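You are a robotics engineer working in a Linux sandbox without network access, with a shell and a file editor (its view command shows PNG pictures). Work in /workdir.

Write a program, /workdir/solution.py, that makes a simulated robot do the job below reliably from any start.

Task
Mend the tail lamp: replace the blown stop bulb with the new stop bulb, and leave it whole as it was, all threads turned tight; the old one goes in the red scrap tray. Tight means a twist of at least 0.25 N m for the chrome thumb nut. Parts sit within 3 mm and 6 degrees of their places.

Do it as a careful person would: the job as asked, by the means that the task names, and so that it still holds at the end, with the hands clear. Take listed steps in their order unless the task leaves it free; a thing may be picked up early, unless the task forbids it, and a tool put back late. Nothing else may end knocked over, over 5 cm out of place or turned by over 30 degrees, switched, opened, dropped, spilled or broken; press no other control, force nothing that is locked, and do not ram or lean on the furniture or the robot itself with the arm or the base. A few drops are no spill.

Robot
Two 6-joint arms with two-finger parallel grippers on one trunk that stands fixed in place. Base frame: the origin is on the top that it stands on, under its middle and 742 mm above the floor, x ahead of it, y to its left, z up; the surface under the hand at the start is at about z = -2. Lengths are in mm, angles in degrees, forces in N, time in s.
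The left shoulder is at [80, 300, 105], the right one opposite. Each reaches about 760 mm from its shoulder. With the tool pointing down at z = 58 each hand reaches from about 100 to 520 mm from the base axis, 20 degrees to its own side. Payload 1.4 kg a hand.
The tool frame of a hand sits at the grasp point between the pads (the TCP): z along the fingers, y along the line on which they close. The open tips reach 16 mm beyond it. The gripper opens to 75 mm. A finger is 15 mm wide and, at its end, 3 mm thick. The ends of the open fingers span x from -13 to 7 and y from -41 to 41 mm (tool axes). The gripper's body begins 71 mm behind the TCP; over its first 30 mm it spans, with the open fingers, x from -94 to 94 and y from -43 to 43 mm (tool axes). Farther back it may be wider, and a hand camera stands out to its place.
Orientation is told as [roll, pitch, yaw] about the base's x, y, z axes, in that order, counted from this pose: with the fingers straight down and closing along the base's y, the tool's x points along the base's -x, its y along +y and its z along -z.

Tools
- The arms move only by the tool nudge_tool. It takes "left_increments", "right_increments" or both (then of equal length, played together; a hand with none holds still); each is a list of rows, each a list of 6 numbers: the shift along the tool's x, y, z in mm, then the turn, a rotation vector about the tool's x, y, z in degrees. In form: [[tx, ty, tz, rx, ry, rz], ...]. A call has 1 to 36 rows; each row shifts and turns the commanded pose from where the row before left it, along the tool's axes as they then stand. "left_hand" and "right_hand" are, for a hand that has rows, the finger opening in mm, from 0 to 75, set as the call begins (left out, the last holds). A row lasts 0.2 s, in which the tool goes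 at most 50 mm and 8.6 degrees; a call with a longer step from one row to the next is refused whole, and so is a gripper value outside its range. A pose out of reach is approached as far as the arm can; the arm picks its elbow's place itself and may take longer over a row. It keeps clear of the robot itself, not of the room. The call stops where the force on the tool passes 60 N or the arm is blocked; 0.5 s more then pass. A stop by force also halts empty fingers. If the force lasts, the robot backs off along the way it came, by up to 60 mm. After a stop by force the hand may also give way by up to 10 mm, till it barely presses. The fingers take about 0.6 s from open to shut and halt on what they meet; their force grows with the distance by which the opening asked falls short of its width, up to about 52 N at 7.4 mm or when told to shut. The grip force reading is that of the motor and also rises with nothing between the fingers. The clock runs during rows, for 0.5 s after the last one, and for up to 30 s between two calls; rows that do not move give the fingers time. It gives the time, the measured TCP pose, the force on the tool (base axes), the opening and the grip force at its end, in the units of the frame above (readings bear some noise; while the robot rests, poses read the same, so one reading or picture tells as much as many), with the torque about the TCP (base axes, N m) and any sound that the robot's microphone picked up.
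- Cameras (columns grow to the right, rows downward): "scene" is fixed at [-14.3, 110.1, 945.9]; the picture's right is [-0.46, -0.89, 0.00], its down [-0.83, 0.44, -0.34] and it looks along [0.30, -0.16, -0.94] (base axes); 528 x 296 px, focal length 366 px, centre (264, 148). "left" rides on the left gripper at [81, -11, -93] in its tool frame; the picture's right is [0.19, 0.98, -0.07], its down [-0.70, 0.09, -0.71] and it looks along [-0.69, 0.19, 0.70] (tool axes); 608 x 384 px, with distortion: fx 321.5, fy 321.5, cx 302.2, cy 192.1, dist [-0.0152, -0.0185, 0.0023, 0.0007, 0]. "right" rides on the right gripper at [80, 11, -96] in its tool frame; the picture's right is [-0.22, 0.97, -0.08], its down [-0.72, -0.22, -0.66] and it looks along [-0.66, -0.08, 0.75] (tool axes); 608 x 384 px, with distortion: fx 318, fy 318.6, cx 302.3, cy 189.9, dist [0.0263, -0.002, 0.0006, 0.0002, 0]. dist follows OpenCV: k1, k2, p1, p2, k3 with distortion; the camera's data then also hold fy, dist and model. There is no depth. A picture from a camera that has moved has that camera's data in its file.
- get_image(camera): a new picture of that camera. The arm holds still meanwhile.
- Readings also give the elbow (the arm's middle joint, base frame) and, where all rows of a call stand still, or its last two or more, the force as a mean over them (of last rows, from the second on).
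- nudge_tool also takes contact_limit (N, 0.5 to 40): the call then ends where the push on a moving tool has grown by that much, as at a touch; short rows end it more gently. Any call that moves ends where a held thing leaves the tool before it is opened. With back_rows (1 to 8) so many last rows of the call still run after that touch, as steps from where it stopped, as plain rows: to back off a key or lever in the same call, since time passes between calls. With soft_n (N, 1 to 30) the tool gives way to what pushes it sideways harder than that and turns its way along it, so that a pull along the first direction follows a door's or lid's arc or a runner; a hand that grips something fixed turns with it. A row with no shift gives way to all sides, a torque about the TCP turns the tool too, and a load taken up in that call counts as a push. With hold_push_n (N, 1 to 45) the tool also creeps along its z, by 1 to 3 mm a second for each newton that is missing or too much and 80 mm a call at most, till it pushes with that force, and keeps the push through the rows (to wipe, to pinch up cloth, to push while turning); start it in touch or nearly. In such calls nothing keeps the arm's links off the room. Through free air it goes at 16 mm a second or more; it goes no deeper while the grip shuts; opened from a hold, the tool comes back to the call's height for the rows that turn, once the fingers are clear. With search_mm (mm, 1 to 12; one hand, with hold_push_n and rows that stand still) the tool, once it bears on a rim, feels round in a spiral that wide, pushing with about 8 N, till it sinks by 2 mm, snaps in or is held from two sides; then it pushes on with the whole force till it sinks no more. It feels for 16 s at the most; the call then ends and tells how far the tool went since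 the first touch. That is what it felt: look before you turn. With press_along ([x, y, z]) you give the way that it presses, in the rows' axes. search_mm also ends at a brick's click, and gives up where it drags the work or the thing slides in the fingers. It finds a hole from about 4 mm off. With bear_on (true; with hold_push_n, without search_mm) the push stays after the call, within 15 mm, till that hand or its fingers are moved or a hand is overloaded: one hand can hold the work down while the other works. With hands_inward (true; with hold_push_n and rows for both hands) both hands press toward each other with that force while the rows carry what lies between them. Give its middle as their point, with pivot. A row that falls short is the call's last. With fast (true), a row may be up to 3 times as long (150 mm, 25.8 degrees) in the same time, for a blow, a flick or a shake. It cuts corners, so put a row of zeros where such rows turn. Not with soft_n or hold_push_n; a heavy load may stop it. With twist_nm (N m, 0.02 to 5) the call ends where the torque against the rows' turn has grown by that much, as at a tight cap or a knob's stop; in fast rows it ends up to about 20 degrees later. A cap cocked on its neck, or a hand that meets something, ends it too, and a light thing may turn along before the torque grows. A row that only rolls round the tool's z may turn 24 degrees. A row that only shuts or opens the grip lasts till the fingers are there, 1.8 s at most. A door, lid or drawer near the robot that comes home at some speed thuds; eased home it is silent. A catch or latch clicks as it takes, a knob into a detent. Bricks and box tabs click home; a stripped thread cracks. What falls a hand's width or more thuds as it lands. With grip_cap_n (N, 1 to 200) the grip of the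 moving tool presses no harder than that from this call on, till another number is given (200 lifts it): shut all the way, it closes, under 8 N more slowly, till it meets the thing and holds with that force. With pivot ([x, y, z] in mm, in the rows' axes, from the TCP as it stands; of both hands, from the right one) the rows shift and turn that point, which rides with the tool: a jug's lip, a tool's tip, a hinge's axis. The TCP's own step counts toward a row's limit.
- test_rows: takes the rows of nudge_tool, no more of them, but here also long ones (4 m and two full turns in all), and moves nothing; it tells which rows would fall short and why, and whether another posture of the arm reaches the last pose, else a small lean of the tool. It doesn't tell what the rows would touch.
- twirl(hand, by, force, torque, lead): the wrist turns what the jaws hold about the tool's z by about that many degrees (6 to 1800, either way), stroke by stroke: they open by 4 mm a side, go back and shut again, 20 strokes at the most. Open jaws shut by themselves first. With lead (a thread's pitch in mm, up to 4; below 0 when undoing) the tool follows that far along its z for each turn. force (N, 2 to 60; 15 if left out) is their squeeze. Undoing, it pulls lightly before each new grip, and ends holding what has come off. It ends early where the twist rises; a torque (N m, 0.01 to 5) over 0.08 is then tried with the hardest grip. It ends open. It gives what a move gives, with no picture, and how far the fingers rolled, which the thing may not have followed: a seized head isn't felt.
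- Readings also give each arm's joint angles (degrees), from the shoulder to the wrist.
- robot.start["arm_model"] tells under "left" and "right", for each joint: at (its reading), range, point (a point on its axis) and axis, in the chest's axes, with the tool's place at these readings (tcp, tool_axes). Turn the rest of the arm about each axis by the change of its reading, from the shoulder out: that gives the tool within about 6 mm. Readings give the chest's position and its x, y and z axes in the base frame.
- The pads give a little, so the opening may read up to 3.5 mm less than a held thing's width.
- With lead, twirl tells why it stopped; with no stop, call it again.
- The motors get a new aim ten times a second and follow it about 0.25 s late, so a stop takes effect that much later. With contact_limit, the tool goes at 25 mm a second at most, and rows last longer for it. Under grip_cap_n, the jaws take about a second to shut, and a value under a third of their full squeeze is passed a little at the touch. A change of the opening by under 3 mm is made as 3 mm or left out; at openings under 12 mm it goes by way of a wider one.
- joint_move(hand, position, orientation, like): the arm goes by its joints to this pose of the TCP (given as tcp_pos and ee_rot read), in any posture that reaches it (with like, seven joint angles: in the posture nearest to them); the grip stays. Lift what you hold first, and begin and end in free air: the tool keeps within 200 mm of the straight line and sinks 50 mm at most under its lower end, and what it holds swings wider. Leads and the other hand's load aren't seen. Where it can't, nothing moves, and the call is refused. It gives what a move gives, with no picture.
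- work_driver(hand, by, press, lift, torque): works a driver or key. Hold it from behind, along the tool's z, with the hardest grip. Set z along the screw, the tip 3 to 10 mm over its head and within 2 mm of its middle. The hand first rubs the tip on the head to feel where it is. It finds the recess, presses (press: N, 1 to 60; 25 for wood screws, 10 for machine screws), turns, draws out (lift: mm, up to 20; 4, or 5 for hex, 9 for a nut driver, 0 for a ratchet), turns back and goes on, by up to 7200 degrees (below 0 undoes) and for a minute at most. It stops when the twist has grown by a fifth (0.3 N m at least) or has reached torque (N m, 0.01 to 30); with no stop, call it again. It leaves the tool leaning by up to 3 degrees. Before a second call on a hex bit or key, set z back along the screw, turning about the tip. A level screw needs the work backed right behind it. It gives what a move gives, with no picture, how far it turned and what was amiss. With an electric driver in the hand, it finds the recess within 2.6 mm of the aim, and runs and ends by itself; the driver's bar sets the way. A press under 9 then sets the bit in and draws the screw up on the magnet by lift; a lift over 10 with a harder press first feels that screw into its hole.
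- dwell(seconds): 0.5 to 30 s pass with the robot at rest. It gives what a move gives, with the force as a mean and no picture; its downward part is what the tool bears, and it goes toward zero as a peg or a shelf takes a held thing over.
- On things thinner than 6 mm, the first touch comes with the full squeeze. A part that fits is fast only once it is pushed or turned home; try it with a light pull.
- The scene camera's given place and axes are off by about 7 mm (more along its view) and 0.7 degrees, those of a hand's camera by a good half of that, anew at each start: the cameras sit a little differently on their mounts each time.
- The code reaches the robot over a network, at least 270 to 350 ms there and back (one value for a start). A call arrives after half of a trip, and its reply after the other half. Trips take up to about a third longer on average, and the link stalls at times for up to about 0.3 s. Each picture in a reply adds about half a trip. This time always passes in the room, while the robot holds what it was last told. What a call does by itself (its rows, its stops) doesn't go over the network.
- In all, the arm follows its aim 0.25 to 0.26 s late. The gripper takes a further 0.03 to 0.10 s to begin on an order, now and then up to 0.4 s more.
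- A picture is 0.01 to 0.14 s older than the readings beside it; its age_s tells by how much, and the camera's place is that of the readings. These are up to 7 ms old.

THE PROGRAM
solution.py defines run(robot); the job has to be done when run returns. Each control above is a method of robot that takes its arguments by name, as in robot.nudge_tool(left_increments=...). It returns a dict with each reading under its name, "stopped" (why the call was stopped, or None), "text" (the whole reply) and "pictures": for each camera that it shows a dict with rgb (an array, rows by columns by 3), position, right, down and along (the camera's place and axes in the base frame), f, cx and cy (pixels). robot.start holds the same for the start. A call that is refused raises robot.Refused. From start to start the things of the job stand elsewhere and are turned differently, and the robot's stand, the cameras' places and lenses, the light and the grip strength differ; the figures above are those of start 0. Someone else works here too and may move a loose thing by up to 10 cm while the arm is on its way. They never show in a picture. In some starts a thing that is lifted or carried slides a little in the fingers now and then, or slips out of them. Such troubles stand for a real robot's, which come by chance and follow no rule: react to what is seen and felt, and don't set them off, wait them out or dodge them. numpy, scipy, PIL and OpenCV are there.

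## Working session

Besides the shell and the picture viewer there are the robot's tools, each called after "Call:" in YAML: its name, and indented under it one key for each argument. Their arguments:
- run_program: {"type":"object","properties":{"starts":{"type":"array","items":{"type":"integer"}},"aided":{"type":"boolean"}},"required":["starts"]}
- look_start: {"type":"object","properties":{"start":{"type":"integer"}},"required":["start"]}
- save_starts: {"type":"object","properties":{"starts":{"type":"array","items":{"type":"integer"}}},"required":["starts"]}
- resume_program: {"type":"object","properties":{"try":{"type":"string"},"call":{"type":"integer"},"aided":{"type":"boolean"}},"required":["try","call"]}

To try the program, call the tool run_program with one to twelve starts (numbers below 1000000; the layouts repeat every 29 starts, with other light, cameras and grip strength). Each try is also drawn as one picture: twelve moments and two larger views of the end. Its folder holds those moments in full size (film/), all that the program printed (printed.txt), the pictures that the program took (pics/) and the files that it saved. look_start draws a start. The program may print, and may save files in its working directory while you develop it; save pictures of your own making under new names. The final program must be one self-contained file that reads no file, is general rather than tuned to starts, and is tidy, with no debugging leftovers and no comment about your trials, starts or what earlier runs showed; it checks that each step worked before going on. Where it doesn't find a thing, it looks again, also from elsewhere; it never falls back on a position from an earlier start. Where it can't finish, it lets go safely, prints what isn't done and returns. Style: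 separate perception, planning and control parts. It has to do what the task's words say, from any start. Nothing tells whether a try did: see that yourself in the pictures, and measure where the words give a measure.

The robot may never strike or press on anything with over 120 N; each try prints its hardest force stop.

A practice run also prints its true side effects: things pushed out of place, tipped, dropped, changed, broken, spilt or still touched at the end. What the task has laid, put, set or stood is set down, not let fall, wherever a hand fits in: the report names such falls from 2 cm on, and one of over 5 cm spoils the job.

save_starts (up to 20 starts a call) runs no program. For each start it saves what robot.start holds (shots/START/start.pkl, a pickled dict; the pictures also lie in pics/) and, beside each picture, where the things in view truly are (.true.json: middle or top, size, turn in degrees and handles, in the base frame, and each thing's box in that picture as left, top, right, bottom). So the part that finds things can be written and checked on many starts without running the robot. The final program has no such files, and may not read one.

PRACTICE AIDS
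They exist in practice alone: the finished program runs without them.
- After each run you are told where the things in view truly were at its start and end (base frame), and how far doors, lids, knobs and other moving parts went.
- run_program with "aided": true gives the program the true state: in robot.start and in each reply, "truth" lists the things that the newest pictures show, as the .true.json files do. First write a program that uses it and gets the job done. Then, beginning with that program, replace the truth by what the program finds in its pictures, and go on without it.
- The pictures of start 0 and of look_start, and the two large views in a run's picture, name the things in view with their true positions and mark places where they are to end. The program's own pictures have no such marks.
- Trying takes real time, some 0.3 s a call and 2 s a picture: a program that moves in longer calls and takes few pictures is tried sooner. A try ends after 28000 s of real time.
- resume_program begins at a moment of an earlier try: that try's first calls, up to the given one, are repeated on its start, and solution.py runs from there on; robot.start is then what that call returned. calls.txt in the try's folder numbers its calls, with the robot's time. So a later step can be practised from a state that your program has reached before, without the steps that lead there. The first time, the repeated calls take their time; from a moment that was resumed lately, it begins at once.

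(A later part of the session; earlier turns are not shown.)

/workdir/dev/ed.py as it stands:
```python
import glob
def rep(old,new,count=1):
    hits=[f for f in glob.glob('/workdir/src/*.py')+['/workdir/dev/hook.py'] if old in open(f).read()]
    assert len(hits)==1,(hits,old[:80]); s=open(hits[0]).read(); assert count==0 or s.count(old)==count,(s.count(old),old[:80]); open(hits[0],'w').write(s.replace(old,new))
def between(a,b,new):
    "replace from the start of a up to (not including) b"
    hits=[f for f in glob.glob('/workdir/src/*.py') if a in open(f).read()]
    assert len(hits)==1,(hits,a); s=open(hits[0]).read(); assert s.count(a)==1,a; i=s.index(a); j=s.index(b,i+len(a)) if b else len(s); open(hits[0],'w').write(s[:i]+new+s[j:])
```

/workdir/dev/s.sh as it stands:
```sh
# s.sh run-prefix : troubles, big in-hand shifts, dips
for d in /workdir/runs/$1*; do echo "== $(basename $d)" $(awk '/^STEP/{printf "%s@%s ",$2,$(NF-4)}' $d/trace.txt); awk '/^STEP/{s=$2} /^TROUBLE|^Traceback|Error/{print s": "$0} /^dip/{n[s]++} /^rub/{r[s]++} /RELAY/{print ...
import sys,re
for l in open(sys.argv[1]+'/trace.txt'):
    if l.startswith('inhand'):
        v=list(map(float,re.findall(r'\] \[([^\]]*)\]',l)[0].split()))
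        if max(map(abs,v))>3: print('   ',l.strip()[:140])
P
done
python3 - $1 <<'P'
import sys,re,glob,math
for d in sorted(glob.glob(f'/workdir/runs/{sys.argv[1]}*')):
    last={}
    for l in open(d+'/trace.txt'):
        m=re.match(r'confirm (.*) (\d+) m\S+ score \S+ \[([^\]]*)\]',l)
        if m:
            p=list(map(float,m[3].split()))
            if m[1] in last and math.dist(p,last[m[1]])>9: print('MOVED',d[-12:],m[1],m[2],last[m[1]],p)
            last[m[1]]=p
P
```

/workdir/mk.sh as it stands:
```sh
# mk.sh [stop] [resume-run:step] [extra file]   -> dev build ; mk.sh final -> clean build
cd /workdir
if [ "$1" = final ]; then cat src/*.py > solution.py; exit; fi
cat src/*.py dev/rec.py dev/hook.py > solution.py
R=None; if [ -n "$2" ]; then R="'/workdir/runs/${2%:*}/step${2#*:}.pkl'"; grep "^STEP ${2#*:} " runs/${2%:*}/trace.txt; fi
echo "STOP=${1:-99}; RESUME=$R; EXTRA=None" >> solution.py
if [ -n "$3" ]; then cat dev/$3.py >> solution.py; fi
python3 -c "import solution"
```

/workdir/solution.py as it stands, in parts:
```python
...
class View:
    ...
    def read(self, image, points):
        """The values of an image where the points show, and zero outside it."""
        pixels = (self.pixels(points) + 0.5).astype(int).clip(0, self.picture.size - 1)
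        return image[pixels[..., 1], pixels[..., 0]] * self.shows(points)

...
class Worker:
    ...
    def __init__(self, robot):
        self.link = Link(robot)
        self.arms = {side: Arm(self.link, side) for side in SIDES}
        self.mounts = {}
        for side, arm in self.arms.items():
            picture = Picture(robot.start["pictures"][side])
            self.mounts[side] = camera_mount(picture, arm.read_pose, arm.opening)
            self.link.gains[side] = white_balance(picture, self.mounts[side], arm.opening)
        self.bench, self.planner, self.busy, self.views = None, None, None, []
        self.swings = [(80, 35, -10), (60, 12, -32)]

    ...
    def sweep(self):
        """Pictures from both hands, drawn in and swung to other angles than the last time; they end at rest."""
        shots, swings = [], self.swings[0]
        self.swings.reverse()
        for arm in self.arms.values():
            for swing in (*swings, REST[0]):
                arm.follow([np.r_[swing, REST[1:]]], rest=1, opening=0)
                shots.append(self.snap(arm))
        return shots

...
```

```bash
cd /workdir/dev && cat > e1.py <<'E'
from ed import *
rep("self.swings = itertools.cycle([(80, 35, -10), (60, 12, -32)])","self.swings = [(80, 35, -10), (60, 12, -32)]")
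rep('''        shots, swings = [], next(self.swings)
''','''        shots, swings = [], self.swings[0]
        self.swings.reverse()
''')
E
python e1.py; cd ..; sh mk.sh; rm -rf /tmp/src_038; cp -r src /tmp/src_038; python -c "import ast;ast.parse(open('solution.py').read())"
```

```text
(no output)
```

Call:
run_program:
  starts: [224,232,234,235,236,238,240,242]
  aided: true

```text
start 224: the program ran to its end; ended at 1662 s after 600 calls; force stops 0; side effects: none; picture: runs/038_start224/film.png
truly, at the start (base frame, mm): amber tail lens middle [328.0, 123.0, 57.0], turned -98.0 degrees; red tail lens middle [318.0, 49.0, 57.0], turned -98.0 degrees; chrome lamp surround middle [323.0, 86.0, 46.0], turned -98.0 degrees; chrome thumb nut middle [337.0, 193.0, 58.0], turned 143.0 degrees; chrome thumb nut middle [309.0, -21.0, 59.0], turned 167.0 degrees; red scrap tray inside top [278.0, 275.0, -4.0], turned -9.0 degrees; red scrap tray middle [278.0, 275.0, 5.0], turned -9.0 degrees; spares block middle [292.0, -228.0, 4.0], turned -56.0 degrees; insulating tape roll middle [558.0, -426.0, 3.0], turned 138.0 degrees; primer aerosol middle [611.0, -512.0, 94.0], turned -83.0 degrees; tail lamp leaflet middle [578.0, 8.0, 123.0], turned -85.0 degrees
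truly, at the end (base frame, mm): amber tail lens middle [328.0, 122.0, 57.0], turned -97.0 degrees; chrome lamp surround middle [324.0, 86.0, 46.0], turned -97.0 degrees; chrome thumb nut middle [337.0, 193.0, 57.0], turned -106.0 degrees; blown stop bulb middle [275.0, 283.0, 7.0], turned 21.0 degrees; red scrap tray inside top [278.0, 275.0, -4.0], turned -9.0 degrees; red scrap tray middle [278.0, 275.0, 5.0], turned -9.0 degrees; spares block middle [292.0, -228.0, 4.0], turned -56.0 degrees; insulating tape roll middle [558.0, -426.0, 3.0], turned 138.0 degrees

start 232: the program ran to its end; ended at 1919 s after 663 calls; force stops 0; side effects: none; picture: runs/038_start232/film.png
truly, at the start (base frame, mm): amber tail lens middle [274.0, -56.0, 64.0], turned -83.0 degrees; red tail lens middle [283.0, -133.0, 64.0], turned -83.0 degrees; chrome lamp surround middle [279.0, -95.0, 53.0], turned -83.0 degrees; new stop bulb middle [394.0, -62.0, 8.0], turned 96.0 degrees; chrome thumb nut middle [266.0, 16.0, 65.0], turned -83.0 degrees; chrome thumb nut middle [292.0, -205.0, 67.0], turned -56.0 degrees; red scrap tray inside top [293.0, 202.0, 2.0], turned -66.0 degrees; spares block middle [375.0, -409.0, 9.0], turned -71.0 degrees; red scrap tray middle [293.0, 202.0, 11.0], turned -66.0 degrees; bearing grease tub middle [500.0, 569.0, 42.0], turned -101.0 degrees; tail lamp leaflet middle [550.0, -3.0, 141.0], turned -86.0 degrees; insulating tape roll middle [697.0, -561.0, 8.0], turned -95.0 degrees; primer aerosol middle [636.0, -671.0, 104.0], turned -141.0 degrees
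truly, at the end (base frame, mm): amber tail lens middle [274.0, -56.0, 64.0], turned -83.0 degrees; red tail lens middle [283.0, -133.0, 64.0], turned -83.0 degrees; chrome lamp surround middle [278.0, -95.0, 53.0], turned -83.0 degrees; chrome thumb nut middle [266.0, 16.0, 65.0], turned 15.0 degrees; chrome thumb nut middle [292.0, -205.0, 65.0], turned 39.0 degrees; blown stop bulb middle [301.0, 206.0, 12.0], turned -26.0 degrees; red scrap tray inside top [296.0, 208.0, 2.0], turned -66.0 degrees; spares block middle [375.0, -409.0, 9.0], turned -71.0 degrees; red scrap tray middle [296.0, 208.0, 11.0], turned -66.0 degrees; bearing grease tub middle [500.0, 569.0, 42.0], turned -101.0 degrees

start 234: the program ran to its end; ended at 1715 s after 624 calls; force stops 0; side effects: none; picture: runs/038_start234/film.png
truly, at the start (base frame, mm): amber tail lens middle [248.0, 218.0, 61.0], turned -91.0 degrees; red tail lens middle [247.0, 141.0, 61.0], turned -91.0 degrees; chrome lamp surround middle [247.0, 180.0, 50.0], turned -91.0 degrees; new stop bulb middle [335.0, 160.0, 4.0], turned -82.0 degrees; chrome thumb nut middle [246.0, 67.0, 62.0], turned -48.0 degrees; red scrap tray inside top [293.0, 488.0, -2.0], turned -104.0 degrees; tail lamp leaflet middle [512.0, 213.0, 125.0], turned -96.0 degrees; insulating tape roll middle [567.0, -338.0, 4.0], turned -104.0 degrees; red scrap tray middle [293.0, 488.0, 6.0], turned -104.0 degrees; primer aerosol middle [608.0, -448.0, 92.0], turned -87.0 degrees; spares block middle [253.0, -92.0, 6.0], turned -127.0 degrees
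truly, at the end (base frame, mm): amber tail lens middle [248.0, 218.0, 61.0], turned -91.0 degrees; red tail lens middle [247.0, 141.0, 61.0], turned -90.0 degrees; chrome lamp surround middle [248.0, 179.0, 50.0], turned -90.0 degrees; chrome thumb nut middle [249.0, 292.0, 61.0], turned -106.0 degrees; chrome thumb nut middle [246.0, 67.0, 61.0], turned 83.0 degrees; blown stop bulb middle [296.0, 484.0, 8.0], turned 136.0 degrees; red scrap tray inside top [295.0, 488.0, -2.0], turned -104.0 degrees; red scrap tray middle [295.0, 488.0, 6.0], turned -104.0 degrees; spares block middle [253.0, -92.0, 6.0], turned -127.0 degrees; tail lamp leaflet middle [512.0, 213.0, 125.0], turned -96.0 degrees

start 235: the program ran to its end; ended at 1780 s after 740 calls; force stops 0; side effects: none; picture: runs/038_start235/film.png
truly, at the start (base frame, mm): amber tail lens middle [187.0, 231.0, 66.0], turned -77.0 degrees; red tail lens middle [205.0, 150.0, 66.0], turned -77.0 degrees; chrome lamp surround middle [196.0, 191.0, 54.0], turned -77.0 degrees; new stop bulb middle [363.0, -104.0, 5.0], turned 79.0 degrees; chrome thumb nut middle [169.0, 308.0, 68.0], turned -177.0 degrees; chrome thumb nut middle [223.0, 74.0, 67.0], turned 126.0 degrees; red scrap tray inside top [148.0, 510.0, -2.0], turned -63.0 degrees; tail lamp leaflet middle [493.0, 232.0, 125.0], turned -73.0 degrees; primer aerosol middle [619.0, -351.0, 95.0], turned -42.0 degrees; insulating tape roll middle [613.0, -240.0, 3.0], turned -56.0 degrees; spares block middle [263.0, -55.0, 25.0], turned -40.0 degrees; red scrap tray middle [148.0, 510.0, 7.0], turned -63.0 degrees
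truly, at the end (base frame, mm): amber tail lens middle [187.0, 231.0, 66.0], turned -77.0 degrees; red tail lens middle [206.0, 151.0, 66.0], turned -77.0 degrees; chrome lamp surround middle [196.0, 192.0, 54.0], turned -77.0 degrees; chrome thumb nut middle [169.0, 308.0, 66.0], turned -137.0 degrees; chrome thumb nut middle [223.0, 74.0, 66.0], turned 53.0 degrees; blown stop bulb middle [151.0, 506.0, 9.0], turned 64.0 degrees; red scrap tray inside top [147.0, 514.0, -2.0], turned -63.0 degrees; red scrap tray middle [147.0, 514.0, 7.0], turned -63.0 degrees; tail lamp leaflet middle [493.0, 232.0, 125.0], turned -73.0 degrees; spares block middle [263.0, -55.0, 25.0], turned -40.0 degrees

start 236: the program ran to its end; ended at 1902 s after 693 calls; force stops 0; side effects: none; picture: runs/038_start236/film.png
truly, at the start (base frame, mm): amber tail lens middle [242.0, 6.0, 64.0], turned -86.0 degrees; red tail lens middle [247.0, -72.0, 64.0], turned -86.0 degrees; chrome lamp surround middle [245.0, -33.0, 53.0], turned -86.0 degrees; new stop bulb middle [357.0, 7.0, 7.0], turned 91.0 degrees; chrome thumb nut middle [237.0, 80.0, 66.0], turned -154.0 degrees; chrome thumb nut middle [252.0, -147.0, 64.0], turned -86.0 degrees; red scrap tray inside top [251.0, 179.0, 0.0], turned -109.0 degrees; red scrap tray middle [251.0, 179.0, 9.0], turned -109.0 degrees; spares block middle [223.0, -373.0, 8.0], turned -118.0 degrees; tail lamp leaflet middle [497.0, -83.0, 122.0], turned -90.0 degrees; insulating tape roll middle [595.0, -515.0, 6.0], turned -85.0 degrees; bearing grease tub middle [553.0, 624.0, 37.0], turned -78.0 degrees; primer aerosol middle [578.0, -627.0, 88.0], turned -94.0 degrees
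truly, at the end (base frame, mm): amber tail lens middle [242.0, 6.0, 64.0], turned -86.0 degrees; red tail lens middle [247.0, -72.0, 64.0], turned -86.0 degrees; chrome lamp surround middle [244.0, -34.0, 53.0], turned -86.0 degrees; chrome thumb nut middle [237.0, 80.0, 64.0], turned -76.0 degrees; chrome thumb nut middle [252.0, -147.0, 64.0], turned -87.0 degrees; blown stop bulb middle [252.0, 178.0, 11.0], turned -20.0 degrees; spares block middle [223.0, -373.0, 8.0], turned -118.0 degrees; red scrap tray middle [253.0, 182.0, 9.0], turned -109.0 degrees

start 238: the program ran to its end; ended at 1667 s after 579 calls; force stops 0; side effects: none; picture: runs/038_start238/film.png
truly, at the start (base frame, mm): amber tail lens middle [193.0, 211.0, 72.0], turned -99.0 degrees; red tail lens middle [180.0, 127.0, 72.0], turned -99.0 degrees; chrome lamp surround middle [186.0, 169.0, 60.0], turned -99.0 degrees; new stop bulb middle [263.0, -36.0, 10.0], turned 62.0 degrees; chrome thumb nut middle [205.0, 291.0, 73.0], turned 40.0 degrees; chrome thumb nut middle [167.0, 46.0, 73.0], turned -99.0 degrees; insulating tape roll middle [439.0, -357.0, 9.0], turned 49.0 degrees; red scrap tray middle [243.0, 350.0, 11.0], turned 165.0 degrees; tail lamp leaflet middle [442.0, 236.0, 122.0], turned -85.0 degrees; primer aerosol middle [401.0, -461.0, 92.0], turned -122.0 degrees; spares block middle [157.0, -88.0, 31.0], turned -134.0 degrees
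truly, at the end (base frame, mm): amber tail lens middle [193.0, 211.0, 72.0], turned -99.0 degrees; red tail lens middle [180.0, 127.0, 72.0], turned -99.0 degrees; chrome lamp surround middle [186.0, 168.0, 60.0], turned -99.0 degrees; chrome thumb nut middle [205.0, 291.0, 73.0], turned -41.0 degrees; chrome thumb nut middle [167.0, 46.0, 73.0], turned -129.0 degrees; blown stop bulb middle [250.0, 354.0, 14.0], turned -33.0 degrees; red scrap tray inside top [244.0, 351.0, 3.0], turned 165.0 degrees; red scrap tray middle [244.0, 351.0, 11.0], turned 165.0 degrees; primer aerosol middle [401.0, -461.0, 92.0], turned -122.0 degrees; insulating tape roll middle [439.0, -357.0, 9.0], turned 49.0 degrees; tail lamp leaflet middle [442.0, 236.0, 122.0], turned -85.0 degrees; spares block middle [157.0, -88.0, 31.0], turned -134.0 degrees

start 240: the program ran to its end; ended at 1896 s after 644 calls; force stops 0; side effects: none; picture: runs/038_start240/film.png
truly, at the start (base frame, mm): amber tail lens middle [299.0, 162.0, 65.0], turned -105.0 degrees; red tail lens middle [278.0, 83.0, 65.0], turned -105.0 degrees; chrome lamp surround middle [288.0, 122.0, 54.0], turned -105.0 degrees; new stop bulb middle [380.0, -54.0, 6.0], turned 75.0 degrees; chrome thumb nut middle [318.0, 237.0, 66.0], turned -105.0 degrees; chrome thumb nut middle [258.0, 7.0, 66.0], turned -105.0 degrees; red scrap tray inside top [393.0, 305.0, -1.0], turned 160.0 degrees; red scrap tray middle [393.0, 305.0, 8.0], turned 160.0 degrees; insulating tape roll middle [432.0, -418.0, 5.0], turned 50.0 degrees; spares block middle [255.0, -187.0, 7.0], turned -80.0 degrees; primer aerosol middle [443.0, -563.0, 99.0], turned -135.0 degrees; tail lamp leaflet middle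 [608.0, 116.0, 119.0], turned -107.0 degrees
truly, at the end (base frame, mm): amber tail lens middle [298.0, 162.0, 65.0], turned -105.0 degrees; red tail lens middle [278.0, 83.0, 65.0], turned -105.0 degrees; chrome lamp surround middle [288.0, 122.0, 54.0], turned -104.0 degrees; chrome thumb nut middle [318.0, 237.0, 66.0], turned -102.0 degrees; chrome thumb nut middle [258.0, 7.0, 66.0], turned -64.0 degrees; blown stop bulb middle [394.0, 309.0, 10.0], turned 61.0 degrees; red scrap tray inside top [394.0, 305.0, -1.0], turned 160.0 degrees; primer aerosol middle [443.0, -563.0, 99.0], turned -135.0 degrees; spares block middle [255.0, -187.0, 7.0], turned -80.0 degrees; insulating tape roll middle [432.0, -418.0, 5.0], turned 50.0 degrees; red scrap tray middle [394.0, 305.0, 8.0], turned 160.0 degrees

start 242: the program ran to its end; ended at 1703 s after 588 calls; force stops 1, the hardest at 66 N; side effects: none; picture: runs/038_start242/film.png
truly, at the start (base frame, mm): amber tail lens middle [295.0, -44.0, 59.0], turned -104.0 degrees; red tail lens middle [277.0, -118.0, 59.0], turned -104.0 degrees; chrome lamp surround middle [286.0, -81.0, 49.0], turned -104.0 degrees; new stop bulb middle [340.0, -70.0, 4.0], turned -92.0 degrees; chrome thumb nut middle [312.0, 26.0, 61.0], turned 109.0 degrees; chrome thumb nut middle [260.0, -188.0, 61.0], turned -170.0 degrees; red scrap tray inside top [407.0, 213.0, -2.0], turned -109.0 degrees; red scrap tray middle [407.0, 213.0, 6.0], turned -109.0 degrees; tail lamp leaflet middle [572.0, -127.0, 130.0], turned -98.0 degrees; spares block middle [182.0, -416.0, 5.0], turned -123.0 degrees; insulating tape roll middle [473.0, -627.0, 4.0], turned -144.0 degrees; bearing grease tub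 middle [716.0, 451.0, 35.0], turned -76.0 degrees
truly, at the end (base frame, mm): amber tail lens middle [295.0, -44.0, 59.0], turned -104.0 degrees; red tail lens middle [277.0, -117.0, 59.0], turned -104.0 degrees; chrome lamp surround middle [287.0, -80.0, 49.0], turned -104.0 degrees; chrome thumb nut middle [312.0, 26.0, 60.0], turned 103.0 degrees; chrome thumb nut middle [260.0, -188.0, 60.0], turned -127.0 degrees; blown stop bulb middle [404.0, 206.0, 8.0], turned -21.0 degrees; red scrap tray inside top [407.0, 213.0, -2.0], turned -109.0 degrees; spares block middle [182.0, -416.0, 5.0], turned -123.0 degrees; red scrap tray middle [407.0, 213.0, 6.0], turned -109.0 degrees; insulating tape roll middle [473.0, -627.0, 4.0], turned -144.0 degrees
```

```bash
cd /workdir; sh dev/s.sh 038 | grep -v inhand | cut -c1-190; grep -n -B8 -A5 "force on the tool\|passed\|the force" runs/038_start242/trace.txt | cut -c1-230 | head -40
```

```text
== 038_start224 0@0 1@38 2@99 3@151 4@174 5@195 6@219 7@303 8@341 9@374 10@504 11@599
6: RELAY
dips6=3/2 dips7=1/1 dips8=1/ dips9=4/4 dips10=1/1 
== 038_start232 0@0 1@37 2@128 3@193 4@213 5@232 6@254 7@353 8@386 9@412 10@524 11@662
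6: RELAY
10: TROUBLE 537 the fingers missed the nut at the amber end
dips6=3/3 dips7=1/1 dips8=1/ dips9=1/ dips10=2/2 
== 038_start234 0@0 1@37 2@125 3@203 4@224 5@249 6@274 7@343 8@368 9@399 10@515 11@623
6: RELAY
dips6=1/ dips7=1/ dips8=1/ dips9=2/1 dips10=2/1 
== 038_start235 0@0 1@34 2@177 3@257 4@275 5@294 6@318 7@376 8@410 9@441 10@542 11@739
dips6=1/1 dips7=1/ dips8=1/1 dips9=1/1 dips10=1/ 
== 038_start236 0@0 1@38 2@112 3@207 4@229 5@263 6@288 7@364 8@399 9@431 10@561 11@692
6: RELAY
dips6=1/1 dips7=1/1 dips8=1/ dips9=2/1 dips10=2/1 
== 038_start238 0@0 1@38 2@106 3@173 4@195 5@216 6@256 7@326 8@358 9@389 10@487 11@578
6: RELAY
dips6=1/1 dips7=1/1 dips8=1/ dips9=1/ dips10=1/ 
== 038_start240 0@0 1@53 2@119 3@187 4@214 5@233 6@257 7@367 8@394 9@432 10@542 11@643
3: #203 >> stopped in row 6 (left hand): the held thing left the tool; the commanded pose is now the measured one
3: TROUBLE 203 the surround slipped out of the fingers
3: TROUBLE TROUBLE 203 the surround slipped out of the fingers
6: RELAY
dips6=5/5 dips7=1/ dips8=1/ dips9=1/1 dips10=1/ 
== 038_start242 0@0 1@43 2@103 3@164 4@184 5@206 6@234 7@302 8@328 9@395 10@493 11@587
6: RELAY
8: #340 >> stopped in row 14 (right hand): the held thing left the tool; the commanded pose is now the measured one
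8: TROUBLE 341 the surround slipped out of the fingers
8: TROUBLE TROUBLE 341 the surround slipped out of the fingers
8: TROUBLE 351 the surround can't be reached
dips6=1/ dips7=1/ dips8=1/1 dips9=1/ dips10=1/ 
MOVED 038_start224 new bulb 240 [173.3, -139.2, 10.0] [222.3, -80.3, 9.7]
MOVED 038_start232 new bulb 276 [390.0, -80.0, 12.8] [180.9, -130.5, 13.2]
MOVED 038_start232 nut at the amber end 544 [217.3, 60.3, 1.0] [310.4, 39.3, -0.5]
MOVED 038_start234 new bulb 298 [350.6, 161.6, 13.4] [160.1, 168.4, 14.1]
MOVED 038_start235 scrap tray 318 [141.4, 507.7, -0.7] [138.7, 518.1, -0.8]
MOVED 038_start236 new bulb 311 [351.5, -2.8, 12.2] [160.1, -179.3, 12.2]
MOVED 038_start238 new bulb 276 [271.6, -56.4, 14.0] [351.2, -71.6, 11.0]
MOVED 038_start240 new bulb 279 [398.3, -77.1, 12.4] [330.0, -98.8, 13.7]
MOVED 038_start242 new bulb 258 [342.0, -51.5, 11.8] [267.5, -330.4, 11.5]
MOVED 038_start242 nut at the red end 398 [270.1, -250.2, 0.7] [213.9, -193.1, 0.4]
143-  #96 get_i camera=left 
144-sight 96 left m0.68/116 play [-0.01  0.21 -0.4   0.09  0.01  0.02] size 249.6 z 7.3
145-inhand nut at the amber end [(0.75, 60), (0.74, 60)] [-0.08  0.1   0.09 -0.13 -0.02 -0.  ]  ERR [-1.1 -0.5  0.8] ttilt 2
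146-hover nut at the amber end [300. 110.   0.] tilt 0.0 yaw 46.8 q [ 32.  16. 104.  62.  93.  81.]
147-  #97 nudge left=3 t=324.8 [315.3 101.3  22.3] [ 2.6 -2.7 49.4] [0.8 0.3 1. ] w 22.3 29.4 
148-  #98 nudge left=3 t=326.3 [313.7 103.7  18.9] [ 3.6 -2.7 49.5] [-1.4  0.9 -0.6] w 22.3 29.1 
149-  #99 nudge left=5 t=328.1 [314.4 103.2  20.8] [ 3.4 -2.8 49.5] [-0.1 -0.4 -1.1] w 22.3 29.5 
150-  settled [ 0.03 -0.95  0.01  0.28 -0.02 -0.01]
151:  #100 nudge contact_limit=4 left=15 t=331.3 [314.7 102.   12.3] [ 3.5 -2.8 49.4] [-1.2 -0.6 -0.4] w 22.3 29.5 >> stopped in row 12 (left hand): the force on the tool changed by as much as was asked; the commanded pose now lie
152-release nut at the amber end [299.6 109.6   1.5] tilt 0.4 yaw 46.7 vs seat [ -4.38  69.81 -57.69]
153-  #101 nudge left=1 left_hand=37.81 t=332.6 [315.  102.3  12.3] [ 3.5 -2.8 49.5] [-0.7 -0.1  0.7] w 38.4 0.1 
154-  #102 nudge left=8 t=335.0 [315.6 103.1  44.1] [ 3.3 -2.8 49.6] [-0.2 -1.7 -1.3] w 38.4 0.1 
155-  #103 get_i camera=left 
156-sight 103 left m0.70/119 play [ 0.07  0.07 -0.13  0.07  0.01  0.  ] size 249.7 z 7.5
--
231-  #157 nudge right=3 t=515.6 [ 263.3 -184.3  130.1] [ -0.8   2.1 128. ] [ 0.7  0.4 -2.3] w 22.8 30.1 
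232-  #158 nudge right=19 t=520.3 [ 276.7 -261.5   46.2] [ -1.3  -3.1 -11.6] [-1.6  1.   0.5] w 22.8 29.5 
233-  #159 get_i camera=right 
234-sight 159 right m0.65/198 play [ 0.05  0.45 -0.16 -0.24 -0.18 -0.22] size 249.8 z 6.5
235-inhand nut at the red end [(0.7, 65), (0.7, 65)] [ 0.08 -0.02  0.03 -0.16 -0.21  0.  ]  ERR [-0.2 -0.9  1.1] ttilt 2
236-hover nut at the red end [ 270. -250.    0.] tilt 0.0 yaw -13.2 q [  8.  -2. 124.  55.  92.  20.]
237-  #160 nudge right=4 t=523.8 [ 275.5 -263.8   23.1] [ -1.8  -2.3 -12.4] [ 0.3 -0.6  1.2] w 22.8 29.5 
238-  settled [ 0.8  -0.1   0.69  0.07 -0.03  0.  ]
239:  #161 nudge contact_limit=4 right=12 t=526.3 [ 274.7 -262.8   12.8] [ -1.8  -2.  -12.3] [-1.1 -0.2  0.3] w 22.8 28.9 >> stopped in row 8 (right hand): the force on the tool changed by as much as was asked; the commanded pose 
240-release nut at the red end [ 270.  -249.1    0.5] tilt 0.3 yaw -13.1 vs seat [ 16.44 -73.86 -58.81]
241-  #162 nudge right=1 right_hand=37.82 t=527.5 [ 274.1 -263.1   12.9] [ -1.9  -1.9 -12.3] [-0.7 -0.8  0.8] w 37.7 0.1 
242-  #163 nudge right=8 t=530.0 [ 273.6 -263.1   46.2] [ -2.   -1.9 -12.6] [ 1.   1.  -2.6] w 37.7 0.0 
243-  #164 get_i camera=right 
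244-sight 164 right m0.65/203 play [-0.27 -0.1  -0.07 -0.17 -0.07 -0.12] size 249.8 z 6.4
--
265-  #177 nudge right=4 t=558.0 [289.1 -77.6 169.5] [-3.7 -3.2 77.9] [ 0.3  0.3 -3.8] w 54.5 40.9 
266-  #178 nudge right=10 t=560.9 [169.6 -13.8  64.7] [-1.9 -1.8 78.1] [ 0.3  0.7 -0.3] w 54.5 40.4 
267-  #179 get_i camera=right 
268-sight 179 right m0.59/212 play [ 0.04 -0.84  0.24 -0.25 -0.03 -0.11] size 249.9 z 6.4
269-inhand surround [(0.85, 369), (0.85, 369)] [-0.14  0.02 -0.1  -0.02  0.01  0.02]  ERR [-0.4 -0.9  1.9] ttilt 1
270-hover surround [160. -10.   0.] tilt 0.0 yaw -103.2 q [71. 16. 99. 62. 92. -7.]
271-  #180 nudge right=5 t=564.5 [168.9 -15.   26. ] [-2.1 -1.1 77.9] [-0.5 -0.6 -0.9] w 54.5 40.4 
272-  settled [-1.16  0.81  0.75  0.07  0.15  0.1 ]
273:  #181 nudge contact_limit=4 right=12 t=567.3 [167.3 -15.7  16.8] [-2.1 -1.1 77.9] [ 0.5 -1.   1.1] w 54.5 40.3 >> stopped in row 9 (right hand): the force on the tool changed by as much as was asked; the commanded pose now li
274-release surround [159.  -12.1   1.6] tilt 0.2 yaw -103.1 vs seat [-119.71   55.6   -49.08]
```

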